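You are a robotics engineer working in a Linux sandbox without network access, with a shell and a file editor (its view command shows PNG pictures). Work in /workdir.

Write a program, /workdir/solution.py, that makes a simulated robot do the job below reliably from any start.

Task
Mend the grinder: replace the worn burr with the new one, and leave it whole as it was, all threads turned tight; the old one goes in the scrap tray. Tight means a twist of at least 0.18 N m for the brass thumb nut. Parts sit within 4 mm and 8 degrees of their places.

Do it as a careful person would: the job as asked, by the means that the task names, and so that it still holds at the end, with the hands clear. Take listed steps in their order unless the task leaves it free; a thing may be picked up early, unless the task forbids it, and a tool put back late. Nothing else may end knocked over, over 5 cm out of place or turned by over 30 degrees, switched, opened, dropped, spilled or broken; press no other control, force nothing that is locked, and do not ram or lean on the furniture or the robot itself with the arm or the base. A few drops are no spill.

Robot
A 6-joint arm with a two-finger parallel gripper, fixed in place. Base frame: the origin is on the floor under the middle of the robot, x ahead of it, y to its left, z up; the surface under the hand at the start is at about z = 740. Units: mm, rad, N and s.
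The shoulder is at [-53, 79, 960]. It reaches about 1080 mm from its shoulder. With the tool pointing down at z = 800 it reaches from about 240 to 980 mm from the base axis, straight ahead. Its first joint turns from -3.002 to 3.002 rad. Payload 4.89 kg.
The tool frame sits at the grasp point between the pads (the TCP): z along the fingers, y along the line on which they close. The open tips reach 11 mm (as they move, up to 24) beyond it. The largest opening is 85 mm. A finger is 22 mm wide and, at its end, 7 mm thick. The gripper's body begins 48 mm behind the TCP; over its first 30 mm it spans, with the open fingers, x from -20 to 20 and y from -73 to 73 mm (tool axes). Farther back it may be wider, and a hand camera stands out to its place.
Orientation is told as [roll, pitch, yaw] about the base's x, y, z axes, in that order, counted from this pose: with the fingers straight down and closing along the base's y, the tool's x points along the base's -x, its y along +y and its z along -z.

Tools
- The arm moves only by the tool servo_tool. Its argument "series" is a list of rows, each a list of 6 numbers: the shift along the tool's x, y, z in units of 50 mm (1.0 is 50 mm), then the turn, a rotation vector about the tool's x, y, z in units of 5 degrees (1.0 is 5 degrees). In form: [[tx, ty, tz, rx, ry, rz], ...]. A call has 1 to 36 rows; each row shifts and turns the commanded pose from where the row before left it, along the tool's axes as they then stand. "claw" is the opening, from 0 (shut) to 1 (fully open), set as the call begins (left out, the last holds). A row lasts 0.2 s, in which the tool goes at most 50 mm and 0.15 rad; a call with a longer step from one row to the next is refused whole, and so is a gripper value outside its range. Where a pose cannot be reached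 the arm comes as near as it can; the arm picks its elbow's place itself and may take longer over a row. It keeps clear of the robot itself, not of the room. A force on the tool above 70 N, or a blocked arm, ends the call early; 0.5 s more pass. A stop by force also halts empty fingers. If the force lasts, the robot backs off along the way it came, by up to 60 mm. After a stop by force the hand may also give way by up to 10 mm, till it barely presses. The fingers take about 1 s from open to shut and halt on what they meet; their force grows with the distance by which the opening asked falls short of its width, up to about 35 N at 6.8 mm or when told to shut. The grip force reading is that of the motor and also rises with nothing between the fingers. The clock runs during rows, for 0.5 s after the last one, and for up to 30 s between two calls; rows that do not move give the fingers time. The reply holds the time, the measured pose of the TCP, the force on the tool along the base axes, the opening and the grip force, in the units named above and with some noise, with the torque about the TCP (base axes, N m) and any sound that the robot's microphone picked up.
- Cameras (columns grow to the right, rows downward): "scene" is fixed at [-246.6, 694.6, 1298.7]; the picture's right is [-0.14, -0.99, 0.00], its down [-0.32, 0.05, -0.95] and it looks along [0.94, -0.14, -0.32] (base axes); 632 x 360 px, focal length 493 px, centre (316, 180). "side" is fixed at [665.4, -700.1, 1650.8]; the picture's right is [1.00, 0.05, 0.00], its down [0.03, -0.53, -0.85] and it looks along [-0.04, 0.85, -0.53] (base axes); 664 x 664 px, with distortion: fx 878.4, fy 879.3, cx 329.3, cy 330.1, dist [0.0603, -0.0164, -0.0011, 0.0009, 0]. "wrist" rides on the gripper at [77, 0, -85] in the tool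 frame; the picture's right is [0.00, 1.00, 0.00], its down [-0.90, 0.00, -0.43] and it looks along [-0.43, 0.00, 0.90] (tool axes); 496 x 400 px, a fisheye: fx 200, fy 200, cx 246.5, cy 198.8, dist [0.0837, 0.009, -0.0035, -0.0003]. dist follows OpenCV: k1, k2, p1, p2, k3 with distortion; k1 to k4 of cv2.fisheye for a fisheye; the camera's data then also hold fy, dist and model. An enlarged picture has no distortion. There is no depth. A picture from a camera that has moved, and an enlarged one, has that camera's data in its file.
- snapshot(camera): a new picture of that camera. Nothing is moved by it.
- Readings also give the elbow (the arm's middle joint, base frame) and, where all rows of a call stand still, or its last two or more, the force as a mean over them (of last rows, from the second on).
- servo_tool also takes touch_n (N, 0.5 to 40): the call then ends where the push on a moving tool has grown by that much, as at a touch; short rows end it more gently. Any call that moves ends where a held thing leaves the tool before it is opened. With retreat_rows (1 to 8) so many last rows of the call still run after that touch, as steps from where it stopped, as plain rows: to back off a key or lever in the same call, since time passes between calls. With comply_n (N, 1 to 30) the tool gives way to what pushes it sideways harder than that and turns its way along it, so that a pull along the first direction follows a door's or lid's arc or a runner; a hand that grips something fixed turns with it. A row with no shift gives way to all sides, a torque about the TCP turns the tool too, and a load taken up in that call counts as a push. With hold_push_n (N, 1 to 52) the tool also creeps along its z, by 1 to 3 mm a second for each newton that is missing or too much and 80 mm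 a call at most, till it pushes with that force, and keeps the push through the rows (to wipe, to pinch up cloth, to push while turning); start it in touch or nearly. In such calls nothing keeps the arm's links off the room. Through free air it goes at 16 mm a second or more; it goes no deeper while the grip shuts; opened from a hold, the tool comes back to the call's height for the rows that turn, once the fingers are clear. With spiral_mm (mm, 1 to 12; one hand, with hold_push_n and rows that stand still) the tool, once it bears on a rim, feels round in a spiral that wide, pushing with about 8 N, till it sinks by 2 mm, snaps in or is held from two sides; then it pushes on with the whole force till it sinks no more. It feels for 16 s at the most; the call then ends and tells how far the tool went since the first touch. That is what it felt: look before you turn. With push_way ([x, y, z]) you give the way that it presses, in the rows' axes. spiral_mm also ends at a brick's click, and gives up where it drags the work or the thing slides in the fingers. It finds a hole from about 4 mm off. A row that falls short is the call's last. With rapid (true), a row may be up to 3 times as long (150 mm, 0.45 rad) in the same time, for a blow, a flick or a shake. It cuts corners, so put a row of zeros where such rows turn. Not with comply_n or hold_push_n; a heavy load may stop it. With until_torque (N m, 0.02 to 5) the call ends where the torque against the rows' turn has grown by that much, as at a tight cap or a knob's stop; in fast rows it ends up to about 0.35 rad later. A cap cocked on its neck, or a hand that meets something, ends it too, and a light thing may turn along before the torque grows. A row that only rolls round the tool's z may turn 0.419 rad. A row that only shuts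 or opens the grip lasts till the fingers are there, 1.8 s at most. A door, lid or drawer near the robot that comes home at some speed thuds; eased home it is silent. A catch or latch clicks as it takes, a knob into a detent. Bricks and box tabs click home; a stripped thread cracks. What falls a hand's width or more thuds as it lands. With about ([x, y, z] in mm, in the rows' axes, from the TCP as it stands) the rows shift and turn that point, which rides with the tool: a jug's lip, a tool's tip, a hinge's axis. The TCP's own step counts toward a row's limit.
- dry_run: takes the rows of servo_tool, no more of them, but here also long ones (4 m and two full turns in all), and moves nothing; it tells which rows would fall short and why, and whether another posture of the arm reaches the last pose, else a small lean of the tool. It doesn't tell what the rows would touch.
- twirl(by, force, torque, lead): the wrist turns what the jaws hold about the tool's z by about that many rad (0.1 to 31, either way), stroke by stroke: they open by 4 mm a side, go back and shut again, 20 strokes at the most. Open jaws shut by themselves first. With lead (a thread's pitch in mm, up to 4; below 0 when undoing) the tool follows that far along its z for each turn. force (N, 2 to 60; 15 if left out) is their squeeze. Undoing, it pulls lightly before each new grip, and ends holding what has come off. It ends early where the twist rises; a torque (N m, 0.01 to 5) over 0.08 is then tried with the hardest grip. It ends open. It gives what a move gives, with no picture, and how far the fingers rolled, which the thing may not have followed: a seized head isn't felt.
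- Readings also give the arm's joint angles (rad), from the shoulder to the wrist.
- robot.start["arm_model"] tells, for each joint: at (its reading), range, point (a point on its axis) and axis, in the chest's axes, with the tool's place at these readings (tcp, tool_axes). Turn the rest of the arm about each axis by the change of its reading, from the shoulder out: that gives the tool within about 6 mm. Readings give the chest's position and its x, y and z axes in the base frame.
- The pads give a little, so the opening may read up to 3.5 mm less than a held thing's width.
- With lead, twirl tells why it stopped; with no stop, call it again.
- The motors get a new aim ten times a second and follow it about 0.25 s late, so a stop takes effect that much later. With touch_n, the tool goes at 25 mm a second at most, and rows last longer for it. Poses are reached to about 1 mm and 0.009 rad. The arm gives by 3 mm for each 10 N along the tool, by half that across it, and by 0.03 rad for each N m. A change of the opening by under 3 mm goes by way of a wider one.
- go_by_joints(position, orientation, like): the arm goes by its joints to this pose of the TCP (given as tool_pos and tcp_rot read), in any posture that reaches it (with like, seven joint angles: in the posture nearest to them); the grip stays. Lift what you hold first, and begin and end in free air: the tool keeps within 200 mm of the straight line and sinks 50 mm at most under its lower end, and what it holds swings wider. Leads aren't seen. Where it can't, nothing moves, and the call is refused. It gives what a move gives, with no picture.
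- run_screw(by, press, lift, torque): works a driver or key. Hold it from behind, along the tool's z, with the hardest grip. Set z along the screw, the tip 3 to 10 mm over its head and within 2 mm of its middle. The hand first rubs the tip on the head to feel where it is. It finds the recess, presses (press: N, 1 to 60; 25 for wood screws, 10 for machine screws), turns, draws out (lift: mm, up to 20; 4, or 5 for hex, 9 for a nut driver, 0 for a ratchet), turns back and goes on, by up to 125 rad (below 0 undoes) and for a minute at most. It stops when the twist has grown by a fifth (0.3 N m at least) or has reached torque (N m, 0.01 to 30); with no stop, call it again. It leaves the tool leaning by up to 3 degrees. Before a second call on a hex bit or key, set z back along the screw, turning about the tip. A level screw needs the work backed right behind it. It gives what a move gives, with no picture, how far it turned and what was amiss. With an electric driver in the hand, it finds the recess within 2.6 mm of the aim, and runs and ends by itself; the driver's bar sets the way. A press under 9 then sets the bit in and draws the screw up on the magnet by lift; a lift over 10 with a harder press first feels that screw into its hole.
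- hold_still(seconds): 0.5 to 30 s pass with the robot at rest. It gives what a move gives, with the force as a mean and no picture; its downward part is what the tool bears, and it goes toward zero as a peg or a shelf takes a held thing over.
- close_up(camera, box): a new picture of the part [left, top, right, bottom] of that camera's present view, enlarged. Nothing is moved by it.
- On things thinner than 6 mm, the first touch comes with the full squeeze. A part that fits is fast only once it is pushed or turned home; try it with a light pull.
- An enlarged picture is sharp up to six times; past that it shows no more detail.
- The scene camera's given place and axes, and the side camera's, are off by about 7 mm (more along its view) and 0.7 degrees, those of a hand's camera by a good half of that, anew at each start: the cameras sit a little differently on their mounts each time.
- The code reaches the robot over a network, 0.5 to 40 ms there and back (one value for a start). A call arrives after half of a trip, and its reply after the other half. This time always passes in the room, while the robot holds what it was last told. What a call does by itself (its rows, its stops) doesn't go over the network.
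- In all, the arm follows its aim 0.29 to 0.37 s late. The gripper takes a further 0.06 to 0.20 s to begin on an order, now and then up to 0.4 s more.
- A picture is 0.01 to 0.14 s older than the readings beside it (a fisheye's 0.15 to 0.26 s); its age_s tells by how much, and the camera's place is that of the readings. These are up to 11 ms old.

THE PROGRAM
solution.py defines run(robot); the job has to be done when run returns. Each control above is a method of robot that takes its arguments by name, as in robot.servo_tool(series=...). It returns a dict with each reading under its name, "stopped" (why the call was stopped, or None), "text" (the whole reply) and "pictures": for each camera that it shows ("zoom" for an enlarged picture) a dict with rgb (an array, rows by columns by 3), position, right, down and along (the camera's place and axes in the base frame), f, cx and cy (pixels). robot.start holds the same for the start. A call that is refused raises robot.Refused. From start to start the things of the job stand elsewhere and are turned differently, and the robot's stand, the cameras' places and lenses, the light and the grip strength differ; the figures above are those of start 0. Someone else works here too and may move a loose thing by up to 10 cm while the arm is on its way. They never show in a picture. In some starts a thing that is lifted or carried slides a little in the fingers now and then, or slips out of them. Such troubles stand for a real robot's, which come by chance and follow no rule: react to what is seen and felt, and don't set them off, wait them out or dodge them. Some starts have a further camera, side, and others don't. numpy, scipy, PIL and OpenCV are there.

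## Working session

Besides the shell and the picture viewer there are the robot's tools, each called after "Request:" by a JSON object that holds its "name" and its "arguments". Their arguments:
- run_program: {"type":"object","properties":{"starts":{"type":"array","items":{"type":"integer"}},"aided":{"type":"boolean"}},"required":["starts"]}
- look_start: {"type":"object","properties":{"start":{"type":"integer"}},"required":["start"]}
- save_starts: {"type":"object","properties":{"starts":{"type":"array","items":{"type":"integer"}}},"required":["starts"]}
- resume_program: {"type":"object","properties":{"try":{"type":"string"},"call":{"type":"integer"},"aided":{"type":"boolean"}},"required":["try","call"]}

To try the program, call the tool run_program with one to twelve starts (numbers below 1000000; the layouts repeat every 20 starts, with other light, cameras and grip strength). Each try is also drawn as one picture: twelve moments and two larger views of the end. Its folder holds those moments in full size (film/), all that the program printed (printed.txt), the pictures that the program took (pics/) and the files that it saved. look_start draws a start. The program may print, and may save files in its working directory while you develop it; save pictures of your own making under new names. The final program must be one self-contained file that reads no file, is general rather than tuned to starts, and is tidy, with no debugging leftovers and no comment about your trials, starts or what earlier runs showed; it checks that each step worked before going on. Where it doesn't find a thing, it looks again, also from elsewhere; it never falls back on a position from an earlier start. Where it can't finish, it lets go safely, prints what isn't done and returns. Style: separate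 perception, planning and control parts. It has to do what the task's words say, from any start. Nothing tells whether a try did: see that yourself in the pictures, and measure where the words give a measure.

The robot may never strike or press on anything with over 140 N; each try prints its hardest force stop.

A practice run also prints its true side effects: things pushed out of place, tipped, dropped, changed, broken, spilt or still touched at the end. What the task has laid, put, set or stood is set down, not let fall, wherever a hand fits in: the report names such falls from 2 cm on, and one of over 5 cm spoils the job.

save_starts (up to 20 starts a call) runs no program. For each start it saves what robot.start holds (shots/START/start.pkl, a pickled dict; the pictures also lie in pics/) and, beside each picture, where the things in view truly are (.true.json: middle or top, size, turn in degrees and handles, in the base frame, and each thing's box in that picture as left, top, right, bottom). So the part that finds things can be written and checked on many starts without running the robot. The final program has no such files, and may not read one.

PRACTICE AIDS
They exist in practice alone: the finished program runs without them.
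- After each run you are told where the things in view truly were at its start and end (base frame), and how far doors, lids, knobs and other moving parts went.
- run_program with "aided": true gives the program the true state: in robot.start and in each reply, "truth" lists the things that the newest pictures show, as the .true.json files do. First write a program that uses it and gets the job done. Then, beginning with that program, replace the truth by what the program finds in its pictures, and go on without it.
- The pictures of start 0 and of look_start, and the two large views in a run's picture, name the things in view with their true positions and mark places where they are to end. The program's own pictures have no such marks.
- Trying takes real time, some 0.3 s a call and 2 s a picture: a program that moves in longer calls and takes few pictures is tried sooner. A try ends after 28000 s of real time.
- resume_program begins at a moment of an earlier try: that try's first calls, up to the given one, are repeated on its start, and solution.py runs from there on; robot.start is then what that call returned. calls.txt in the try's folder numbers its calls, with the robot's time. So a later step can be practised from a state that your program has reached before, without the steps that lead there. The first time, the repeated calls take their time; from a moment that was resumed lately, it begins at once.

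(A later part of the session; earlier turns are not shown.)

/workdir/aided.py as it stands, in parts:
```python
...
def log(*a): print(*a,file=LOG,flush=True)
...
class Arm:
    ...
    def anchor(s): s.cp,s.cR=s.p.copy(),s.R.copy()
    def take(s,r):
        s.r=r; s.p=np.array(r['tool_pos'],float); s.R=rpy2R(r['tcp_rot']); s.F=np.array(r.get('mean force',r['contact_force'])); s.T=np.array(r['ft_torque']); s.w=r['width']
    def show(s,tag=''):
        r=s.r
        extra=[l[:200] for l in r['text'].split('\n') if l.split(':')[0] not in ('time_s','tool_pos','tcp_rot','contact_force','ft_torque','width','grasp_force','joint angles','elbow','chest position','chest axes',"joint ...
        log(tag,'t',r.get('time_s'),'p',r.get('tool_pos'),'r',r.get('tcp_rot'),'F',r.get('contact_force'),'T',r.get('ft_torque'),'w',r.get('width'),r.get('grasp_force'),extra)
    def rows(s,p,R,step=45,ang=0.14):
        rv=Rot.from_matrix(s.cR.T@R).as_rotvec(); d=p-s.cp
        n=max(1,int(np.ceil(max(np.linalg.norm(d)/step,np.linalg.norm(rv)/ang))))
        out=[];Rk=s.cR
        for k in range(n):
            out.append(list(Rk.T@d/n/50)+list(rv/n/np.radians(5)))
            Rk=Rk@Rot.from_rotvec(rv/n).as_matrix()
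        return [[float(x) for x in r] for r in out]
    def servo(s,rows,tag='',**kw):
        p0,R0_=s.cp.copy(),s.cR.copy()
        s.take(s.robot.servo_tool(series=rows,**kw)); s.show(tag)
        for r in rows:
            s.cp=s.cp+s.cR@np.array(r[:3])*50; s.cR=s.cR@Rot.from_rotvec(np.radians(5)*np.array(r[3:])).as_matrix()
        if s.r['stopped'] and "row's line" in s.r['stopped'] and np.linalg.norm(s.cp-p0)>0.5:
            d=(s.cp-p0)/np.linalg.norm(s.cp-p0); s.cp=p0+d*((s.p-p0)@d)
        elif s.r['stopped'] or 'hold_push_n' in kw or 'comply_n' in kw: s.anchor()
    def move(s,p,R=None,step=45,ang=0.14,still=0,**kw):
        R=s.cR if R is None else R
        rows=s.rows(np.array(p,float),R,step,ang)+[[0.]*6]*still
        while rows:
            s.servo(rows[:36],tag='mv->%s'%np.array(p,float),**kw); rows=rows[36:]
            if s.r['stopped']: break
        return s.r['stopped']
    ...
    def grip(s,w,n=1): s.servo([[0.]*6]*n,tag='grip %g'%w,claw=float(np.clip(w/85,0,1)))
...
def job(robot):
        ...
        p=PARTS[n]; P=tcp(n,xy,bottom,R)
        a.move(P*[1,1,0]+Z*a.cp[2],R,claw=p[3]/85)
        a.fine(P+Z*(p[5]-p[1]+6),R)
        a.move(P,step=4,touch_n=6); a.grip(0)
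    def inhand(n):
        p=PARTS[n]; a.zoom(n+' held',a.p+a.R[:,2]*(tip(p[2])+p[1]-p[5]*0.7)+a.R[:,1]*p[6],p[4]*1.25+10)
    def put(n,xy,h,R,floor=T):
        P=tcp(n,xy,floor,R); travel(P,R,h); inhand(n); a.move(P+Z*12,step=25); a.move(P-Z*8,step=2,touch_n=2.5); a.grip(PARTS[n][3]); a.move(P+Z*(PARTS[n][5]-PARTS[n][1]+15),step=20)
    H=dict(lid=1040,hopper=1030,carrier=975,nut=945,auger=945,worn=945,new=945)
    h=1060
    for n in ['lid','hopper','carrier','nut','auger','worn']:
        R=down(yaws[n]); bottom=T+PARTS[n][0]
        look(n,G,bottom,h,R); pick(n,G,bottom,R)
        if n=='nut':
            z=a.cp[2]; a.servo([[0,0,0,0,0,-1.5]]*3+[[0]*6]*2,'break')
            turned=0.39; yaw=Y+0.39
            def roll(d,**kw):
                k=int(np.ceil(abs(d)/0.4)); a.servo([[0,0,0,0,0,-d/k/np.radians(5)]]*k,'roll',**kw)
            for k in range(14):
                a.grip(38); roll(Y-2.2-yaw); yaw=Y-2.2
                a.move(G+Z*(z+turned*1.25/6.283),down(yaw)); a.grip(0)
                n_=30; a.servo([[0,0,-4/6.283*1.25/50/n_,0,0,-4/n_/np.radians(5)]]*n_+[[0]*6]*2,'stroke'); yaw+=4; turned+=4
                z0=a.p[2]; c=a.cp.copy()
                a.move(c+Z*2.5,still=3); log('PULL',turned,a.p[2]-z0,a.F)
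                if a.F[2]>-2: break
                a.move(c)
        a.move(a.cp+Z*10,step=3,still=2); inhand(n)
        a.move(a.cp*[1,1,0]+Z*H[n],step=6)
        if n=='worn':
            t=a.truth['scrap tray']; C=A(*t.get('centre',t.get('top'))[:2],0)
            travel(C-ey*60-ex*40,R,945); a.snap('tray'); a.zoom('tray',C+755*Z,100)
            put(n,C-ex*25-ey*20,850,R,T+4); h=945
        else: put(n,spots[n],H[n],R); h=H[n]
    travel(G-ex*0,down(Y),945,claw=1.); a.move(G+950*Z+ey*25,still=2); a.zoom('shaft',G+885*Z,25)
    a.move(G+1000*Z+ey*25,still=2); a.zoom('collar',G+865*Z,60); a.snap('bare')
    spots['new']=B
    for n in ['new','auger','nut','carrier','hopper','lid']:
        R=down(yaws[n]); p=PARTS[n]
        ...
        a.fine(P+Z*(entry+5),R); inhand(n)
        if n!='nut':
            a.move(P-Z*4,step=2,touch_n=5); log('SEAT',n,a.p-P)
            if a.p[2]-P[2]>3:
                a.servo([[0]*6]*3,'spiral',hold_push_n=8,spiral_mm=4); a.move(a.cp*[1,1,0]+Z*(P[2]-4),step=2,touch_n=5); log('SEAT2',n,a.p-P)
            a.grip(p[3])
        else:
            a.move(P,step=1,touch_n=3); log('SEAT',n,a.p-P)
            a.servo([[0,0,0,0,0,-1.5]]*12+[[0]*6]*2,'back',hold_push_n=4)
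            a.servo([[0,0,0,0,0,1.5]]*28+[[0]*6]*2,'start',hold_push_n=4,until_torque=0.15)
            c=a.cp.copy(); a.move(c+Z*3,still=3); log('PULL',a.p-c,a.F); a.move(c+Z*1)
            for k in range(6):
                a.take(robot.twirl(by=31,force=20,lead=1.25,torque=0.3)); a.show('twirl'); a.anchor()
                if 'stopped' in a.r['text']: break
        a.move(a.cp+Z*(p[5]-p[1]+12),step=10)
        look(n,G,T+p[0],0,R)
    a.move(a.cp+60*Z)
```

Request:
{"name": "run_program", "arguments": {"starts": [1,3,4]}}

```text
start 1: the program ran to its end; ended at 58 s after 11 calls; force stops 0; side effects: none; picture: runs/012_start1/film.png
truly, at the start (base frame, mm): new burr middle [403.0, 489.0, 752.0], turned -35.0 degrees; ring carrier middle [583.0, 421.0, 874.0], turned -45.0 degrees; hopper gasket middle [583.0, 421.0, 874.0], turned -45.0 degrees; grinder hopper middle [583.0, 421.0, 922.0], turned -45.0 degrees; grinder lid middle [583.0, 421.0, 972.0], turned -45.0 degrees; scrap tray top [838.0, 251.0, 744.0], turned -45.0 degrees
truly, at the end (base frame, mm): new burr middle [403.0, 489.0, 752.0], turned -35.0 degrees; ring carrier middle [583.0, 421.0, 874.0], turned -45.0 degrees; hopper gasket middle [583.0, 421.0, 874.0], turned -45.0 degrees; grinder hopper middle [583.0, 421.0, 922.0], turned -45.0 degrees; grinder lid middle [583.0, 421.0, 972.0], turned -45.0 degrees; scrap tray top [838.0, 251.0, 744.0], turned -45.0 degrees; coffee grinder middle [563.0, 400.0, 821.0], turned -45.0 degrees
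0 2.3 [ 449.4  329.8 1100.6] tracked [ 450.  330. 1100.] [0.0, -0.002, 0.784] [ 0.54  0.12 -0.25]
tiny+roll 8.9 [ 451.   329.4 1100.1] tracked [ 450.    330.   1100.79] [-0.002, -0.003, -1.046] [0.4 0.  0.2]
tiny+roll 15.5 [ 450.   330.1 1100.6] tracked [ 450.    330.   1101.59] [0.003, 0.002, 0.787] [-0.3  0.  -0.8]
tiny+roll 22.1 [ 450.5  329.9 1100.7] tracked [ 450.    330.   1102.38] [0.002, 0.002, -1.051] [-0.4  0.7 -0.9]
tiny+roll 28.7 [ 449.9  329.9 1100.1] tracked [ 450.    330.   1103.18] [0.0, -0.001, 0.789] [-0.5 -0.8  0. ]
0.1+roll 33.3 [ 450.3  329.2 1102.1] tracked [ 450.    330.   1105.18] [-0.002, -0.004, -0.436] [0.4 0.5 1.1]
0.1+roll 37.9 [ 450.7  330.1 1104. ] tracked [ 450.    330.   1107.18] [0.0, -0.004, 0.785] [ 0.   0.1 -0.6]
tiny 45.7 [ 450.7  330.1 1104. ] tracked [ 450.    330.   1108.13] [0.0, -0.004, 0.784] [ 0.03 -0.04  0.  ]
tiny 53.5 [ 450.7  330.1 1104. ] tracked [ 450.    330.   1109.09] [0.0, -0.004, 0.784] [-0.02  0.08  0.07]
alt 55.9 [ 450.9  329.3 1104.8] tracked [ 450.    330.   1109.99] [-0.002, 0.0, -1.309] [ 0.   0.  -0.3]
alt 58.3 [ 450.3  330.3 1105.7] tracked [ 450.    330.   1110.89] [0.002, 0.0, 0.787] [-0.2 -0.5  0.4]
30.010125875473022

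start 3: the program ran to its end; ended at 59 s after 11 calls; force stops 0; side effects: none; picture: runs/012_start3/film.png
truly, at the start (base frame, mm): new burr middle [594.0, 451.0, 752.0], turned 86.0 degrees; ring carrier middle [654.0, 350.0, 874.0], turned -45.0 degrees; hopper gasket middle [654.0, 350.0, 874.0], turned -45.0 degrees; grinder hopper middle [654.0, 350.0, 922.0], turned -45.0 degrees; grinder lid middle [654.0, 350.0, 972.0], turned -45.0 degrees; scrap tray top [909.0, 180.0, 744.0], turned -45.0 degrees
truly, at the end (base frame, mm): new burr middle [594.0, 451.0, 752.0], turned 86.0 degrees; ring carrier middle [654.0, 350.0, 874.0], turned -45.0 degrees; hopper gasket middle [654.0, 350.0, 874.0], turned -45.0 degrees; grinder hopper middle [654.0, 350.0, 922.0], turned -45.0 degrees; grinder lid middle [654.0, 350.0, 972.0], turned -45.0 degrees; scrap tray top [909.0, 180.0, 744.0], turned -45.0 degrees; coffee grinder middle [633.0, 329.0, 821.0], turned -45.0 degrees
0 2.5 [ 451.9  330.5 1097.4] tracked [ 450.  330. 1100.] [0.0, 0.002, 0.787] [ 0.71 -0.27 -0.1 ]
tiny+roll 9.1 [ 450.5  329.1 1099.8] tracked [ 450.    330.   1100.79] [-0.002, 0.0, -1.047] [ 0.7  0.2 -0.5]
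tiny+roll 15.8 [ 450.3  329.7 1098.9] tracked [ 450.    330.   1101.59] [0.002, 0.0, 0.785] [-0.4  0.4 -0.3]
tiny+roll 22.4 [ 450.5  329.9 1099.3] tracked [ 450.    330.   1102.38] [0.0, -0.002, -1.051] [ 0.2 -0.5 -0.1]
tiny+roll 29.0 [ 449.6  329.5 1100.2] tracked [ 450.    330.   1103.18] [0.002, -0.002, 0.786] [-0.1 -0.1  0.7]
0.1+roll 33.7 [ 450.6  330.1 1101.4] tracked [ 450.    330.   1105.18] [0.002, -0.004, -0.436] [-0.9  0.1  0.8]
0.1+roll 38.3 [ 449.4  330.4 1103.3] tracked [ 450.    330.   1107.18] [0.001, -0.002, 0.784] [ 0.6  0.1 -0.3]
tiny 46.1 [ 449.4  330.4 1103.3] tracked [ 450.    330.   1108.13] [0.002, -0.002, 0.782] [-0.03  0.08 -0.03]
tiny 54.0 [ 449.4  330.4 1103.3] tracked [ 450.    330.   1109.09] [0.002, -0.002, 0.782] [0.04 0.04 0.03]
alt 56.4 [ 449.3  330.  1104.5] tracked [ 450.    330.   1109.99] [-0.002, -0.003, -1.307] [ 0.1  0.2 -0.1]
alt 58.9 [ 450.1  330.4 1105.8] tracked [ 450.    330.   1110.89] [0.002, -0.003, 0.789] [-0.1 -0.1  0. ]
31.176325798034668

start 4: the program ran to its end; ended at 59 s after 11 calls; force stops 0; side effects: none; picture: runs/012_start4/film.png
truly, at the start (base frame, mm): new burr middle [472.0, 385.0, 752.0], turned -171.0 degrees; ring carrier middle [654.0, 421.0, 874.0], turned -45.0 degrees; hopper gasket middle [654.0, 421.0, 874.0], turned -45.0 degrees; grinder hopper middle [654.0, 421.0, 922.0], turned -45.0 degrees; grinder lid middle [654.0, 421.0, 972.0], turned -45.0 degrees; scrap tray top [909.0, 251.0, 744.0], turned -45.0 degrees
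truly, at the end (base frame, mm): new burr middle [472.0, 385.0, 752.0], turned -171.0 degrees; ring carrier middle [654.0, 421.0, 874.0], turned -45.0 degrees; hopper gasket middle [654.0, 421.0, 874.0], turned -45.0 degrees; grinder hopper middle [654.0, 421.0, 922.0], turned -45.0 degrees; grinder lid middle [654.0, 421.0, 972.0], turned -45.0 degrees; scrap tray top [909.0, 251.0, 744.0], turned -45.0 degrees; coffee grinder middle [633.0, 400.0, 821.0], turned -45.0 degrees
0 2.5 [ 449.7  326.9 1096.9] tracked [ 450.  330. 1100.] [0.0, -0.002, 0.787] [ 0.91  0.06 -0.3 ]
tiny+roll 9.2 [ 450.4  330.1 1098.1] tracked [ 450.    330.   1100.79] [0.002, -0.002, -1.046] [ 0.  -0.5 -0.2]
tiny+roll 15.8 [ 449.4  330.1 1099.7] tracked [ 450.    330.   1101.59] [-0.002, -0.002, 0.785] [ 0.7 -0.5 -0.5]
tiny+roll 22.4 [ 449.8  329.6 1100.1] tracked [ 450.    330.   1102.38] [-0.003, -0.003, -1.043] [-0.1  0.2  0.2]
tiny+roll 29.1 [ 450.8  330.7 1098.8] tracked [ 450.    330.   1103.18] [0.0, -0.003, 0.782] [-0.1  0.4 -1.2]
0.1+roll 33.7 [ 448.6  329.4 1100.5] tracked [ 450.    330.   1105.18] [-0.002, -0.004, -0.438] [-0.5  0.4  0.1]
0.1+roll 38.4 [ 450.1  330.7 1103.5] tracked [ 450.    330.   1107.18] [0.0, 0.002, 0.785] [ 0.  -0.1  0. ]
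tiny 46.2 [ 450.2  330.7 1103.5] tracked [ 450.    330.   1108.13] [0.0, 0.002, 0.785] [-0.06  0.06  0.03]
tiny 54.1 [ 450.2  330.7 1103.5] tracked [ 450.    330.   1109.09] [0.0, 0.002, 0.785] [-0.02 -0.04  0.01]
alt 56.5 [ 449.3  330.2 1105.6] tracked [ 450.    330.   1109.99] [-0.003, 0.002, -1.309] [-0.1  0.2  0.1]
alt 59.0 [ 449.2  330.5 1104.9] tracked [ 450.    330.   1110.89] [0.0, 0.0, 0.784] [-0.4 -1.2 -0.6]
31.02217936515808
```

```bash
cd /workdir; ls -l --time-style=full-iso runs/01[234]*/calls.txt runs/01[234]*/solution.py; grep -E "^(grip 0|stroke)" runs/011_start1/log.txt | sed -n '4,18p' | cut -c1-60,130-200
```

```text
-rw-r--r-- 1 agent agent  220 1970-01-01 00:00:00.000000000 +0000 runs/012_start1/calls.txt
-rw-r--r-- 1 agent agent 5388 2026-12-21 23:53:45.610685652 +0000 runs/012_start1/solution.py
-rw-r--r-- 1 agent agent  220 1970-01-01 00:00:00.000000000 +0000 runs/012_start3/calls.txt
-rw-r--r-- 1 agent agent 5388 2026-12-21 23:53:45.829101853 +0000 runs/012_start3/solution.py
-rw-r--r-- 1 agent agent  220 1970-01-01 00:00:00.000000000 +0000 runs/012_start4/calls.txt
-rw-r--r-- 1 agent agent 5388 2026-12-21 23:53:45.732322942 +0000 runs/012_start4/solution.py
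grip 0 t 116.0 p [583.4, 420.9, 917.1] r [0.002, -0.005, 0.7: [0.59, -0.2, 0.23]']
grip 0 t 122.8 p [583.2, 421.0, 917.3] r [0.005, 0.0, -1.422 [0.22, 0.03, 0.06]']
stroke t 129.8 p [583.3, 420.5, 918.0] r [-0.002, -0.003, 2.e: [0.22, -0.3, 0.22]']
grip 0 t 138.2 p [583.2, 420.8, 917.6] r [0.005, 0.003, -1.4ce: [-0.43, -0.04, 0.23]']
stroke t 145.2 p [583.6, 420.5, 918.4] r [0.0, -0.002, 2.579.08, 0.49, 0.33]']
grip 0 t 153.2 p [583.2, 421.0, 918.0] r [0.002, 0.005, -1.4 [0.91, 0.47, -0.01]']
stroke t 160.2 p [583.7, 420.7, 918.5] r [0.0, -0.001, 2.5830.08, 0.33, 2.22]']
grip 0 t 168.1 p [583.5, 420.6, 917.8] r [0.002, 0.0, -1.417-1.04, -0.1, 0.02]']
stroke t 175.1 p [583.1, 420.7, 918.3] r [0.0, 0.0, 2.587] F08, -0.22, 2.29]']
grip 0 t 183.5 p [583.2, 420.4, 917.5] r [0.002, 0.0, -1.4150.06, 0.14, 0.23]']
stroke t 190.5 p [583.1, 420.8, 918.3] r [-0.003, -0.002, 2. [-0.29, -0.16, -0.06]']
grip 0 t 198.8 p [583.3, 420.9, 917.9] r [0.0, 0.0, -1.417] -0.09, -0.4, -0.02]']
stroke t 205.8 p [583.5, 420.6, 918.7] r [0.0, 0.0, 2.585] F4, -0.07, 2.42]']
grip 0 t 213.8 p [583.4, 420.4, 917.7] r [0.0, 0.005, -1.416-0.5, 0.13, 0.2]']
stroke t 220.8 p [583.3, 420.6, 918.7] r [0.0, 0.002, 2.583]-0.16, 0.13, 2.71]']
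```

```bash
cd /workdir; python3 - <<'E'
s=open('aided.py').read()
i=s.index("            z=a.cp[2]; a.servo([[0,0,0,0,0,-1.5]]"); j=s.index("        a.move(a.cp+Z*10,step=3,still=2); inhand(n)\n        a.move(a.cp*[1,1,0]+Z*H[n],step=6)")
s=s[:i]+'''            z=a.cp[2]; a.servo([[0,0,0,0,0,-1.5]]*3+[[0]*6]*2,'break')
            turned=0.39
            for k in range(14):
                a.grip(38); roll(-(a.r[JA][0]-0.25),first=[[0,0,(a.cp[2]-(z+turned*1.25/6.283))/50,0,0,0]])
                a.grip(0); z0=a.p[2]
                a.servo(([[0,0,0,0,0,-0.4/np.radians(5)]]*7+[[0,0,-2.8/6.283*1.25/50,0,0,0]])*2+[[0,0,-2.5/50,0,0,0]]+[[0]*6]*3,'stroke'); turned+=5.6
                log('PULL',turned,a.p[2]-z0,a.F)
                if a.p[2]-z0>2.2:
                    if not a.move(a.cp+Z*4,step=2,touch_n=6): break
'''+s[j:]
s=s.replace("    H=dict(lid=1040","""    JA="joints allow a turn about the tool's z of"
    def roll(d,first=[],**kw):
        k=int(np.ceil(abs(d)/0.4)); a.servo(first+[[0,0,0,0,0,-d/k/np.radians(5)]]*k,'roll',**kw)
    H=dict(lid=1040""")
s=s.replace("a.move(a.cp*[1,1,0]+Z*H[n],step=6)","assert not a.move(a.cp*[1,1,0]+Z*H[n],step=6,touch_n=12)")
s=s.replace("""            for k in range(6):
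                a.take(robot.twirl(by=31,force=20,lead=1.25,torque=0.3)); a.show('twirl'); a.anchor()
                if 'stopped' in a.r['text']: break
""","""            for k in range(12):
                z=a.p[2]; log('LEFT',z-P[2])
                if z-P[2]<1.8: break
                a.grip(38); roll(-(a.r[JA][1]+0.25)); a.move(G+Z*z); a.grip(0)
                a.servo(([[0,0,0,0,0,0.4/np.radians(5)]]*7+[[0,0,2.8/6.283*1.25/50,0,0,0]])*2+[[0]*6]*2,'stroke',until_torque=0.15)
                if a.r['stopped']: break
            a.grip(38); roll(-(a.r[JA][1]+0.25))
            for k in range(3):
                a.take(robot.twirl(by=31,force=20,lead=1.25,torque=0.3)); a.show('twirl'); a.anchor()
                if 'stopped' in a.r['text']: break
""")
s=s.replace("""        out=[];Rk=s.cR
        for k in range(n):
            out.append(list(Rk.T@d/n/50)+list(rv/n/np.radians(5)))
            Rk=Rk@Rot.from_rotvec(rv/n).as_matrix()
""","""        out=[];Rk=s.cR
        nd=int(np.clip(np.linalg.norm(d)/0.3,1,n)); nr=int(np.clip(np.linalg.norm(rv)/0.01,1,n))
        for k in range(n):
            r=rv/nr*(k<nr)
            out.append(list(Rk.T@d/nd/50*(k<nd))+list(r/np.radians(5)))
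            Rk=Rk@Rot.from_rotvec(r).as_matrix()
""")
s=s.replace("""            a.servo([[0,0,0,0,0,-1.5]]*12+[[0]*6]*2,'back',hold_push_n=4)
            a.servo([[0,0,0,0,0,1.5]]*28+[[0]*6]*2,'start',hold_push_n=4,until_torque=0.15)""","""            a.servo([[0,0,0,0,0,-1.5]]*16+[[0]*6]*2,'back',hold_push_n=4)
            a.servo([[0,0,0,0,0,1.6]]*32+[[0]*6]*2,'start',hold_push_n=4,until_torque=0.15)""")
s=s.replace("        if n=='worn':\n","        if n=='nut': roll(-(a.r[JA][0]+a.r[JA][1])/2)\n        if n=='worn':\n")
s=s.replace("        a.move(a.cp+Z*(p[5]-p[1]+12),step=10)\n","        a.move(a.cp+Z*(p[5]-p[1]+12),step=10)\n        if n=='nut': roll(-(a.r[JA][0]+a.r[JA][1])/2)\n")
open('aided.py','w').write(s)
E
cp aided.py solution.py
```

```text
(no output)
```

Request:
{"name": "run_program", "arguments": {"starts": [1,2,4,9,15,16], "aided": true}}

```text
start 1: the program ran to its end; ended at 615 s after 338 calls; force stops 0; side effects: none; picture: runs/013_start1/film.png
truly, at the start (base frame, mm): new burr middle [403.0, 489.0, 752.0], turned -35.0 degrees; ring carrier middle [583.0, 421.0, 874.0], turned -45.0 degrees; hopper gasket middle [583.0, 421.0, 874.0], turned -45.0 degrees; grinder hopper middle [583.0, 421.0, 922.0], turned -45.0 degrees; grinder lid middle [583.0, 421.0, 972.0], turned -45.0 degrees; scrap tray top [838.0, 251.0, 744.0], turned -45.0 degrees
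truly, at the end (base frame, mm): new burr middle [412.0, 495.0, 752.0], turned -91.0 degrees; ring carrier middle [583.0, 420.0, 874.0], turned -44.0 degrees; hopper gasket middle [583.0, 420.0, 874.0], turned -43.0 degrees; grinder hopper middle [583.0, 420.0, 922.0], turned -44.0 degrees; grinder lid middle [583.0, 420.0, 972.0], turned -45.0 degrees; worn burr middle [805.0, 256.0, 756.0], turned -45.0 degrees; scrap tray top [837.0, 252.0, 744.0], turned -45.0 degrees; coffee grinder middle [562.0, 400.0, 821.0], turned -45.0 degrees

start 2: the program ran to its end; ended at 603 s after 339 calls; force stops 0; side effects: none; picture: runs/013_start2/film.png
truly, at the start (base frame, mm): new burr middle [770.0, 105.0, 752.0], turned 81.0 degrees; ring carrier middle [660.0, -15.0, 874.0], turned -90.0 degrees; hopper gasket middle [660.0, -15.0, 874.0], turned -90.0 degrees; grinder hopper middle [660.0, -15.0, 922.0], turned -90.0 degrees; grinder lid middle [660.0, -15.0, 972.0], turned -90.0 degrees; scrap tray top [720.0, -315.0, 744.0], turned -90.0 degrees
truly, at the end (base frame, mm): new burr middle [660.0, -15.0, 867.0], turned 81.0 degrees; ring carrier middle [660.0, -14.0, 874.0], turned -90.0 degrees; hopper gasket middle [660.0, -14.0, 874.0], turned -89.0 degrees; grinder hopper middle [661.0, -15.0, 922.0], turned -89.0 degrees; grinder lid middle [661.0, -14.0, 972.0], turned -90.0 degrees; worn burr middle [699.0, -290.0, 756.0], turned -90.0 degrees; scrap tray top [720.0, -314.0, 744.0], turned -90.0 degrees; coffee grinder middle [631.0, -15.0, 821.0], turned -90.0 degrees; grinder leaflet middle [952.0, 176.0, 873.0], turned -94.0 degrees

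start 4: the program ran to its end; ended at 622 s after 330 calls; force stops 0; side effects: none; picture: runs/013_start4/film.png
truly, at the start (base frame, mm): new burr middle [472.0, 385.0, 752.0], turned -171.0 degrees; ring carrier middle [654.0, 421.0, 874.0], turned -45.0 degrees; hopper gasket middle [654.0, 421.0, 874.0], turned -45.0 degrees; grinder hopper middle [654.0, 421.0, 922.0], turned -45.0 degrees; grinder lid middle [654.0, 421.0, 972.0], turned -45.0 degrees; scrap tray top [909.0, 251.0, 744.0], turned -45.0 degrees
truly, at the end (base frame, mm): new burr middle [655.0, 421.0, 867.0], turned -171.0 degrees; ring carrier middle [654.0, 421.0, 874.0], turned -45.0 degrees; hopper gasket middle [654.0, 421.0, 874.0], turned -45.0 degrees; grinder hopper middle [654.0, 422.0, 922.0], turned -47.0 degrees; grinder lid middle [653.0, 421.0, 972.0], turned -45.0 degrees; worn burr middle [877.0, 253.0, 756.0], turned -45.0 degrees; scrap tray top [909.0, 251.0, 744.0], turned -45.0 degrees; coffee grinder middle [633.0, 400.0, 821.0], turned -45.0 degrees

start 9: the program crashed; ended at 565 s after 255 calls; force stops 0; side effects: none; picture: runs/013_start9/film.png
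truly, at the start (base frame, mm): new burr middle [331.0, 313.0, 752.0], turned 107.0 degrees; ring carrier middle [548.0, 456.0, 874.0], turned -45.0 degrees; hopper gasket middle [548.0, 456.0, 874.0], turned -45.0 degrees; grinder hopper middle [548.0, 456.0, 922.0], turned -45.0 degrees; grinder lid middle [548.0, 456.0, 972.0], turned -45.0 degrees; scrap tray top [803.0, 287.0, 744.0], turned -45.0 degrees
truly, at the end (base frame, mm): new burr middle [548.0, 457.0, 867.0], turned 108.0 degrees; bean auger middle [548.0, 457.0, 885.0], turned -39.0 degrees; ring carrier middle [377.0, 529.0, 757.0], turned -45.0 degrees; hopper gasket middle [377.0, 529.0, 757.0], turned -45.0 degrees; grinder hopper middle [619.0, 299.0, 782.0], turned -45.0 degrees; grinder lid middle [520.0, 202.0, 754.0], turned -45.0 degrees; brass thumb nut middle [548.0, 456.0, 898.0], turned 144.0 degrees; worn burr middle [772.0, 291.0, 756.0], turned -45.0 degrees; scrap tray top [803.0, 287.0, 744.0], turned -45.0 degrees; coffee grinder middle [527.0, 435.0, 821.0], turned -45.0 degrees; scrap tray middle [803.0, 287.0, 754.0], turned -45.0 degrees; grinder leaflet middle [455.0, 867.0, 873.0], turned -48.0 degrees
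Traceback (most recent call last):
  File "solution.py", line 84, in run
    try: job(robot)
         ~~~^^^^^^^
  File "solution.py", line 180, in job
    if n=='nut': roll(-(a.r[JA][0]+a.r[JA][1])/2)
                 ~~~~^^^^^^^^^^^^^^^^^^^^^^^^^^^^
  File "solution.py", line 120, in roll
    k=int(np.ceil(abs(d)/0.4)); a.servo(first+[[0,0,0,0,0,-d/k/np.radians(5)]]*k,'roll',**kw)
                                                          ~~^~
ZeroDivisionError: float division by zero

start 15: the program ran to its end; ended at 614 s after 328 calls; force stops 0; side effects: none; picture: runs/013_start15/film.png
truly, at the start (base frame, mm): new burr middle [449.0, 296.0, 752.0], turned -35.0 degrees; ring carrier middle [619.0, 385.0, 874.0], turned -45.0 degrees; hopper gasket middle [619.0, 385.0, 874.0], turned -45.0 degrees; grinder hopper middle [619.0, 385.0, 922.0], turned -45.0 degrees; grinder lid middle [619.0, 385.0, 972.0], turned -45.0 degrees; scrap tray top [873.0, 216.0, 744.0], turned -45.0 degrees
truly, at the end (base frame, mm): new burr middle [619.0, 386.0, 867.0], turned -34.0 degrees; ring carrier middle [619.0, 385.0, 874.0], turned -45.0 degrees; hopper gasket middle [619.0, 385.0, 874.0], turned -45.0 degrees; grinder hopper middle [620.0, 385.0, 922.0], turned -45.0 degrees; grinder lid middle [619.0, 385.0, 972.0], turned -45.0 degrees; worn burr middle [840.0, 221.0, 756.0], turned -45.0 degrees; scrap tray top [872.0, 217.0, 744.0], turned -45.0 degrees; coffee grinder middle [598.0, 365.0, 821.0], turned -45.0 degrees

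start 16: the program crashed; ended at 257 s after 151 calls; force stops 0; side effects: none; picture: runs/013_start16/film.png
truly, at the start (base frame, mm): new burr middle [406.0, 308.0, 752.0], turned 119.0 degrees; ring carrier middle [689.0, 386.0, 874.0], turned -45.0 degrees; hopper gasket middle [689.0, 386.0, 874.0], turned -45.0 degrees; grinder hopper middle [689.0, 386.0, 922.0], turned -45.0 degrees; grinder lid middle [689.0, 386.0, 972.0], turned -45.0 degrees; scrap tray top [944.0, 216.0, 744.0], turned -45.0 degrees
truly, at the end (base frame, mm): new burr middle [406.0, 308.0, 752.0], turned 119.0 degrees; bean auger middle [801.0, 89.0, 746.0], turned -38.0 degrees; ring carrier middle [541.0, 209.0, 757.0], turned -45.0 degrees; hopper gasket middle [541.0, 209.0, 757.0], turned -45.0 degrees; grinder hopper middle [760.0, 230.0, 782.0], turned -46.0 degrees; grinder lid middle [661.0, 130.0, 754.0], turned -45.0 degrees; brass thumb nut middle [518.0, 455.0, 747.0], turned -112.0 degrees; worn burr middle [689.0, 386.0, 867.0], turned -46.0 degrees; scrap tray top [944.0, 216.0, 744.0], turned -45.0 degrees; coffee grinder middle [669.0, 365.0, 821.0], turned -45.0 degrees; scrap tray middle [944.0, 216.0, 754.0], turned -45.0 degrees; grinder leaflet middle [648.0, 761.0, 873.0], turned -40.0 degrees
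Traceback (most recent call last):
  File "solution.py", line 84, in run
    try: job(robot)
         ~~~^^^^^^^
  File "solution.py", line 137, in job
    assert not a.move(a.cp*[1,1,0]+Z*H[n],step=6,touch_n=12)
           ^^^^^^^^^^^^^^^^^^^^^^^^^^^^^^^^^^^^^^^^^^^^^^^^^
AssertionError
```

```bash
cd /workdir; for d in runs/013*; do echo $d; grep -E "SEAT|MOVED|twirl|spiral|sound|left the|leaves" $d/log.txt | cut -c1-20,105-400 | grep -v "^SEAT" ; grep -E "SEAT|PULL|LEFT" $d/log.txt | sed -E 's/([0-9]\.[0-9]{2})[0-9]+/\1/g' | tr '\n' ';' | tr -s ' '; echo; done
```

```text
runs/013_start1
mv->[403. 489. 945.], -0.01, 0.0] w 0.0 25.4 ['stopped in row 6: the held thing left the tool; the commanded pose is now the measured one']
spiral t 311.8 p [571] w 0.0 25.1 ['mean force: [-0.39, -2.16, 8.01]', 'the tool went since the first touch: [-3.2, 1.9, -0.1]']
spiral t 346.9 p [58 21.8 30.4 ['mean force: [0.0, -0.16, 4.03]', 'the tool went since the first touch: [0.2, 0.7, -34.2]', 'stopped in row 3: it sank and bears again, or is held from two sides; the commanded pose is now the measured one']
twirl t 485.7 p [583w 40.8 0.1 ['mean force: [-0.15, 0.04, 0.05]', 'fingers rolled: 21.118', 'strokes: 7']
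twirl t 508.6 p [583 39.5 0.1 ['mean force: [0.01, 0.12, -0.15]', 'fingers rolled: 1.431', 'strokes: 3', 'stopped: the twist at the wrist rose to the torque asked for']
spiral t 546.5 p [58 44.2 30.2 ['mean force: [-0.67, 0.98, 5.63]', 'the tool went since the first touch: [-0.4, -1.4, -5.6]', 'stopped in row 3: it sank and bears again, or is held from two sides; the commanded pose is now the measured one']
PULL 5.98 1.20 [ 3.92 1.62 -4.38];PULL 11.59 1.10 [ 6.32 4.03 -4.37];PULL 17.18 1.0 [ 0.78 -0.43 -4.77];PULL 22.79 1.19 [ 7.56 3.07 -5. ];PULL 28.39 1.10 [ 3.58 2.12 -7.03];PULL 33.99 0.89 [ 7.28 3.02 -4.69];PULL 39.59 3.29 [-0.15 -0.28 -0.21];SEAT new [-0.7 0.4 44.43];SEAT2 new [-4.4 2.8 44.33];SEAT auger [ 0.1 -0.5 9.36];SEAT2 auger [ 0.1 0.3 -4.04];SEAT nut [ 0.8 -0.1 6.67];PULL [0. 0. 0.] [ 0.01 -0.26 -2.42];LEFT 6.16;LEFT 3.96;LEFT 1.06;SEAT carrier [0.2 0.4 8.39];SEAT2 carrier [ 0. -0.8 1.79];SEAT hopper [ 0.32 -0.82 0.6 ];SEAT lid [ 0.2 0. -0.56];
runs/013_start15
twirl t 463.6 p [618w 40.9 0.1 ['mean force: [0.04, -0.07, 0.02]', 'fingers rolled: 21.118', 'strokes: 7']
twirl t 510.3 p [619 38.7 0.1 ['mean force: [0.1, 0.15, -0.06]', 'fingers rolled: 6.667', 'strokes: 5', 'stopped: the twist at the wrist rose to the torque asked for']
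PULL 5.98 1.10 [-0.08 0.31 -7.7 ];PULL 11.59 1.40 [-0.28 0.57 -7.63];PULL 17.18 1.0 [-3.25 0.72 -3.72];PULL 22.79 1.19 [ 0.04 0.33 -5.18];PULL 28.39 1.0 [-2.67 0.21 -6.13];PULL 33.99 1.20 [-2.86 0.42 -3.58];PULL 39.59 3.80 [ 0.31 0.18 -0.39];SEAT new [-0.4 0.1 -1.27];SEAT auger [ 0.1 0.5 -1.04];SEAT nut [-0.1 1. 7.37];PULL [0. 0. 0.] [ 0.5 0.36 -2.4 ];LEFT 2.16;LEFT -0.03;SEAT carrier [-0.2 0. -0.01];SEAT hopper [ 0.72 -1.12 0.8 ];SEAT lid [0.2 0.4 0.64];
runs/013_start16
mv->[689. 386. 945.]02, 0.01] w 0.0 30.7 ['stopped in row 10: the held thing left the tool; the commanded pose is now the measured one']
PULL 5.98 1.09 [ 0.51 -2.79 -3.72];PULL 11.59 1.0 [ 0.45 -2.87 -3.73];PULL 17.18 0.90 [ 0.58 -3.02 -3.09];PULL 22.79 0.89 [ 0.35 -3.34 -3.16];PULL 28.39 1.19 [ 3.77 0.33 -4.18];PULL 33.99 1.10 [ 0.57 -3.17 -5.61];PULL 39.59 3.0 [-0.03 -0.15 -0.7 ];
runs/013_start2
spiral t 326.1 p [6521.2 34.7 ['mean force: [0.92, 0.75, 6.17]', 'the tool went since the first touch: [0.4, 0.1, -10.2]', 'stopped in row 3: it sank and bears again, or is held from two sides; the commanded pose is now the measured one']
twirl t 469.0 p [660] w 39.0 0.0 ['mean force: [-0.05, 0.23, 0.02]', 'fingers rolled: 20.944', 'strokes: 7']
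twirl t 494.4 p [6602] w 39.0 0.0 ['mean force: [0.22, 0.08, 0.03]', 'fingers rolled: 2.059', 'strokes: 3', 'stopped: the twist at the wrist rose to the torque asked for']
PULL 5.98 1.0 [-1.48 -2.5 -3.96];PULL 11.59 1.10 [ 0.12 -0.64 -5.3 ];PULL 17.18 1.0 [ 5.95 -1.52 -6.64];PULL 22.79 1.19 [ 3.44 -2.88 -4.49];PULL 28.39 1.10 [ 0. -0.82 -7.25];PULL 33.99 1.10 [ 0.44 -0.55 -7.91];PULL 39.59 2.89 [ 2.28 -0.08 -0.7 ];SEAT new [ 0.6 -0.4 0.03];SEAT auger [-0.3 -0.5 10.36];SEAT2 auger [-0.2 -0.4 -0.14];SEAT nut [0.3 0. 8.37];PULL [0. 0. 0.] [-2.95 -2.33 -1.45];LEFT 7.76;LEFT 4.56;LEFT 0.96;SEAT carrier [-0.2 1.1 0.79];SEAT hopper [ 0.9 -0.2 -0.5];SEAT lid [0.4 0.6 0.34];
runs/013_start4
spiral t 342.3 p [65] w 21.1 38.9 ['mean force: [-0.51, 0.16, 6.11]', 'the tool went since the first touch: [0.3, 1.3, 0.0]', 'stopped in row 3: it sank and bears again, or is held from two sides; the commanded pose is now the measured one']
twirl t 474.4 p [6541] w 38.8 0.1 ['mean force: [0.11, -0.03, -0.01]', 'fingers rolled: 21.118', 'strokes: 7']
twirl t 521.0 p [654 w 38.8 0.0 ['mean force: [0.02, 0.18, 0.16]', 'fingers rolled: 6.685', 'strokes: 5', 'stopped: the twist at the wrist rose to the torque asked for']
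PULL 5.98 1.20 [-0.01 -0.3 -7.68];PULL 11.59 1.39 [-3.04 -0.35 -5.66];PULL 17.18 1.5 [ 0.25 0.22 -7.6 ];PULL 22.79 1.10 [ 1. -2.37 -6.16];PULL 28.39 1.20 [ 0.7 -0.16 -4.67];PULL 33.99 1.10 [ 0.2 -0.15 -7.31];PULL 39.59 4.0 [-0.29 -0.04 -0.55];SEAT new [ 1. 0. -0.27];SEAT auger [ 0. -0.6 22.56];SEAT2 auger [0.8 1.8 0.26];SEAT nut [-0.6 -1.1 7.77];PULL [0.1 0. 0. ] [ 0.52 0.13 -2.14];LEFT 2.16;LEFT -0.53;SEAT carrier [-0.5 0. -0.81];SEAT hopper [0.22 1.88 0.6 ];SEAT lid [-0.5 0.2 -0.76];
runs/013_start9
spiral t 375.4 p [54w 21.8 29.9 ['mean force: [0.09, 1.13, 6.84]', 'the tool went since the first touch: [0.6, 1.1, -0.1]', 'stopped in row 3: it sank and bears again, or is held from two sides; the commanded pose is now the measured one']
twirl t 494.0 p [548] w 41.6 0.1 ['mean force: [-0.05, 0.01, -0.24]', 'fingers rolled: 20.944', 'strokes: 7']
twirl t 563.9 p [548 42.0 0.1 ['mean force: [0.2, -0.04, -0.08]', 'fingers rolled: 12.584', 'strokes: 7', 'stopped: the twist at the wrist rose to the torque asked for']
PULL 5.98 0.70 [-0.47 0.72 -2.62];PULL 11.59 1.0 [-2.48 1.16 -2.92];PULL 17.18 1.0 [-1.83 1.64 -2.67];PULL 22.79 0.89 [-1.05 4.1 -4.7 ];PULL 28.39 1.0 [ 0.38 1.34 -7.43];PULL 33.99 1.19 [ 0.74 3.83 -4.23];PULL 39.59 2.0 [-3.27 0.56 -0.85];PULL 45.19 2.0 [-2.8 2.72 -0.89];PULL 50.79 2.5 [ 0.08 -0.06 -0.54];SEAT new [ 0.4 0.6 -0.47];SEAT auger [-0.4 0. 9.16];SEAT2 auger [ 0.2 1.3 -1.14];SEAT nut [-0.3 -0.1 6.57];PULL [0. 0. 0.] [-0.14 -2.82 -1.27];LEFT 1.36;
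```

```bash
cd /workdir; for d in runs/013_start1 runs/013_start16; do grep -B5 -A3 "held thing left" $d/log.txt | cut -c1-230; echo; done; for d in runs/013*; do echo $d; grep -E "^ZOOM .* held" $d/log.txt | sed -E "s/ZOOM (\w+) held \[\('[a-z ]+', \[.*\], (.*)\)\]/\1 \2/" | tr '\n' ';'; echo; done; grep -A22 "^SEAT nut" runs/013_start15/log.txt | cut -c1-200
```

```text
mv->[403.   489.   792.87] t 278.4 p [402.8, 489.1, 793.0] r [0.002, 0.002, -0.783] F [-0.4, 0.1, 0.0] T [0.02, -0.02, 0.01] w 46.9 0.1 []
mv->[403.   489.   765.87] t 280.4 p [403.2, 489.0, 765.8] r [0.002, 0.002, -0.783] F [-0.4, 0.1, -0.1] T [0.02, 0.0, 0.01] w 46.9 0.1 []
grip 0 t 281.6 p [403.2, 489.1, 765.9] r [0.002, 0.002, -0.783] F [0.4, 1.2, 0.2] T [-0.02, 0.03, -0.02] w 35.8 30.6 ['mean force: [-0.15, 0.19, 0.21]']
mv->[403.   489.   775.87] t 283.4 p [403.0, 489.1, 775.4] r [0.002, 0.002, -0.783] F [-0.1, 0.1, -1.3] T [-0.04, -0.01, 0.02] w 35.8 30.9 ['mean force: [0.0, -0.18, -1.29]']
ZOOM new held [('new burr', [403.0, 489.0, 762.0], -36.0, 0)]
mv->[403. 489. 945.] t 285.5 p [402.8, 490.0, 945.0] r [0.005, 0.002, -0.784] F [0.2, 0.8, -0.6] T [0.04, -0.01, 0.0] w 0.0 25.4 ['stopped in row 6: the held thing left the tool; the commanded pose is now the measured one']
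mv->[583. 421. 945.] t 288.5 p [583.3, 421.9, 945.8] r [0.005, 0.0, 0.785] F [0.2, 0.3, 0.1] T [0.02, 0.04, 0.0] w 0.0 24.6 []
mv->[583.   421.   931.87] t 289.7 p [583.4, 421.8, 931.8] r [0.003, 0.0, 0.784] F [0.3, -0.7, -0.2] T [0.01, -0.03, 0.02] w 0.0 24.7 []
mv->[583.   421.   931.87] t 290.7 p [583.8, 420.9, 930.9] r [-0.005, 0.004, 0.783] F [-0.4, 0.2, 0.2] T [-0.02, -0.01, 0.0] w 0.0 24.9 []

mv->[689.   386.   907.87] t 247.8 p [688.8, 386.2, 908.7] r [0.002, 0.0, 0.782] F [-0.1, 1.0, -0.5] T [0.0, 0.0, 0.01] w 47.2 0.1 []
mv->[689.   386.   880.87] t 249.9 p [688.8, 385.0, 881.4] r [0.002, 0.0, 0.782] F [-0.1, -0.1, 0.5] T [-0.03, 0.04, -0.01] w 47.2 0.0 []
grip 0 t 251.4 p [688.9, 385.0, 881.6] r [0.0, 0.0, 0.78] F [0.1, -0.4, 0.8] T [-0.02, 0.0, 0.0] w 36.0 42.2 ['mean force: [0.06, 0.14, 0.06]']
mv->[689.   386.   890.87] t 253.2 p [688.5, 385.6, 891.5] r [0.002, 0.0, 0.782] F [0.0, 0.0, -1.0] T [-0.01, 0.04, 0.02] w 36.0 42.8 ['mean force: [0.17, -0.12, -0.95]']
ZOOM worn held [('worn burr', [689.0, 386.0, 877.0], -45.0, 0)]
mv->[689. 386. 945.] t 256.9 p [688.6, 385.5, 945.4] r [0.0, 0.0, 0.78] F [-0.3, 0.2, -0.2] T [-0.01, 0.02, 0.01] w 0.0 30.7 ['stopped in row 10: the held thing left the tool; the commanded pose is now the measured one']

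runs/013_start1
lid -45.0, 0;lid -45.0, 0;hopper -45.0, 0;hopper -45.0, 0;carrier -45.0, 0;carrier -45.0, 0;nut 37.0, 0;nut -112.0, 0;auger -45.0, 0;auger -45.0, 0;worn -45.0, 0;worn -45.0, 0;new -36.0, 0;new -91.0, 180;auger -44.0, 0;auger -44.0, 0;nut -112.0, 0;nut -112.0, 1;carrier -45.0, 0;carrier -42.0, 0;hopper -44.0, 0;hopper -44.0, 0;lid -45.0, 0;lid -45.0, 0;
runs/013_start15
lid -45.0, 0;lid -45.0, 0;hopper -45.0, 0;hopper -45.0, 0;carrier -45.0, 0;carrier -45.0, 0;nut 27.0, 0;nut -112.0, 0;auger -45.0, 0;auger -44.0, 0;worn -45.0, 0;worn -45.0, 1;new -35.0, 0;new -35.0, 0;auger -44.0, 0;auger -43.0, 0;nut -112.0, 0;nut -112.0, 0;carrier -45.0, 0;carrier -45.0, 0;hopper -45.0, 0;hopper -45.0, 0;lid -45.0, 0;lid -45.0, 0;
runs/013_start16
lid -45.0, 0;lid -45.0, 0;hopper -46.0, 0;hopper -46.0, 0;carrier -45.0, 0;carrier -45.0, 0;nut 27.0, 0;nut -112.0, 0;auger -40.0, 0;auger -38.0, 0;worn -45.0, 0;
runs/013_start2
lid -90.0, 0;lid -90.0, 0;hopper -89.0, 0;hopper -89.0, 0;carrier -90.0, 0;carrier -90.0, 0;nut -8.0, 0;nut -157.0, 0;auger -88.0, 0;auger -88.0, 0;worn -90.0, 0;worn -90.0, 0;new 81.0, 0;new 81.0, 0;auger -83.0, 0;auger -83.0, 0;nut -157.0, 0;nut -157.0, 0;carrier -90.0, 0;carrier -90.0, 1;hopper -89.0, 0;hopper -89.0, 0;lid -90.0, 0;lid -90.0, 0;
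runs/013_start4
lid -45.0, 0;lid -45.0, 0;hopper -46.0, 0;hopper -46.0, 1;carrier -45.0, 0;carrier -45.0, 0;nut 26.0, 0;nut -113.0, 0;auger -38.0, 0;auger -38.0, 0;worn -45.0, 0;worn -45.0, 0;new -171.0, 0;new -171.0, 1;auger -38.0, 0;auger -38.0, 0;nut -113.0, 0;nut -113.0, 1;carrier -45.0, 0;carrier -45.0, 0;hopper -47.0, 0;hopper -47.0, 0;lid -45.0, 0;lid -45.0, 0;
runs/013_start9
lid -45.0, 0;lid -45.0, 0;hopper -44.0, 0;hopper -44.0, 0;carrier -45.0, 0;carrier -45.0, 0;nut -43.0, 0;nut 168.0, 1;auger -43.0, 0;auger -43.0, 0;worn -45.0, 0;worn -45.0, 0;new 107.0, 0;new 107.0, 0;auger -42.0, 0;auger -42.0, 1;nut 167.0, 0;nut 167.0, 0;
SEAT nut [-0.1   1.    7.37]
back t 370.4 p [618.9, 385.5, 921.7] r [-0.001, 0.002, 2.873] F [-0.4, 0.2, 3.8] T [-0.03, 0.04, -0.15] w 28.0 38.1 ['mean force: [0.12, 0.08, 3.49]']
start t 377.8 p [618.8, 385.7, 920.8] r [-0.002, 0.003, -1.581] F [0.5, 3.2, 2.5] T [-0.02, 0.07, 0.03] w 28.0 38.0 ['mean force: [0.7, 3.01, 3.1]']
mv->[618.8 385.7 923.8] t 379.2 p [618.8, 385.7, 920.8] r [-0.002, 0.004, -1.583] F [0.5, -0.1, -3.1] T [-0.02, 0.02, 0.04] w 28.0 38.0 ['mean force: [0.5, 0.36, -2.4]']
PULL [0. 0. 0.] [ 0.5   0.36 -2.4 ]
mv->[618.8 385.7 921.8] t 380.1 p [618.8, 385.7, 920.8] r [-0.003, 0.004, -1.583] F [1.3, 1.9, -1.3] T [0.02, 0.05, 0.03] w 28.0 38.1 []
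LEFT 2.1660863608052523
grip 38 t 381.1 p [618.7, 384.8, 919.7] r [-0.003, 0.004, -1.592] F [0.3, 0.9, 0.0] T [0.06, 0.01, -0.01] w 38.4 0.1 ['mean force: [0.08, 0.69, 0.37]']
roll t 384.4 p [618.3, 385.1, 920.7] r [0.0, 0.002, -3.061] F [0.4, 0.2, -0.8] T [0.01, -0.04, 0.02] w 38.4 0.0 []
mv->[619.  385.  920.8] t 385.2 p [618.2, 385.4, 919.5] r [0.0, 0.0, -3.063] F [0.4, 0.6, 0.2] T [-0.03, -0.01, 0.01] w 38.4 0.0 []
grip 0 t 386.7 p [618.2, 385.5, 919.7] r [-0.002, 0.0, -3.063] F [0.6, 1.2, 0.1] T [0.0, 0.0, 0.0] w 27.2 38.1 ['mean force: [0.06, 0.36, 0.03]']
stroke t 390.9 p [618.3, 385.4, 918.6] r [0.0, 0.0, -2.382] F [-3.8, 1.2, 1.1] T [0.09, 0.14, 0.01] w 27.2 37.4 ['mean force: [-3.07, 0.68, 0.11]']
LEFT -0.03391363919467949
grip 38 t 392.2 p [619.5, 385.0, 917.8] r [0.0, 0.0, -2.384] F [0.6, 0.2, 0.2] T [0.02, -0.02, 0.0] w 37.9 0.1 ['mean force: [-1.01, 0.23, 0.38]']
roll t 395.6 p [618.5, 384.4, 918.1] r [0.0, -0.002, 3.136] F [-0.7, -0.1, -0.1] T [0.01, -0.01, 0.03] w 37.9 0.0 []
twirl t 463.6 p [618.8, 385.5, 915.1] r [0.007, -0.001, -2.283] F [0.2, 0.2, 0.7] T [0.01, 0.01, -0.02] w 40.9 0.1 ['mean force: [0.04, -0.07, 0.02]', 'fingers rolled: 21.118', 'strokes: 7']
twirl t 510.3 p [619.2, 385.6, 914.8] r [-0.005, -0.009, 0.306] F [-1.2, 0.3, -0.2] T [0.02, 0.0, 0.0] w 38.7 0.1 ['mean force: [0.1, 0.15, -0.06]', 'fingers rolled: 6.667', 'strokes: 5', 'stopped: th
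mv->[619.2 385.6 937.8] t 511.6 p [619.3, 386.0, 937.6] r [-0.005, -0.009, 0.306] F [0.2, 0.0, -0.9] T [0.01, 0.0, 0.02] w 38.7 0.1 []
roll t 512.4 p [619.4, 385.9, 937.6] r [-0.005, -0.007, 0.393] F [-0.2, 0.4, -0.1] T [-0.01, -0.01, 0.0] w 38.7 0.1 []
mv->[619.2 385.6 956. ] t 513.2 p [619.5, 385.9, 956.4] r [-0.005, -0.009, 0.391] F [0.1, -0.1, -0.6] T [-0.02, -0.01, 0.0] w 38.7 0.2 []
mv->[636.68 402.68 956.  ] t 514.5 p [637.3, 403.2, 956.5] r [0.0, 0.0, 0.789] F [0.0, 0.5, -0.6] T [0.02, -0.01, 0.01] w 84.9 0.0 []
mv->[636.68 402.68 956.  ] t 515.7 p [637.2, 403.1, 956.4] r [0.0, -0.002, 0.787] F [-0.6, 0.2, 0.1] T [-0.01, 0.03, 0.0] w 84.9 0.0 ['mean force: [0.08, -0.24, -0.01]']
ZOOM nut look [('brass thumb nut', [619.0, 385.0, 898.0], -141.0, 0)]
```

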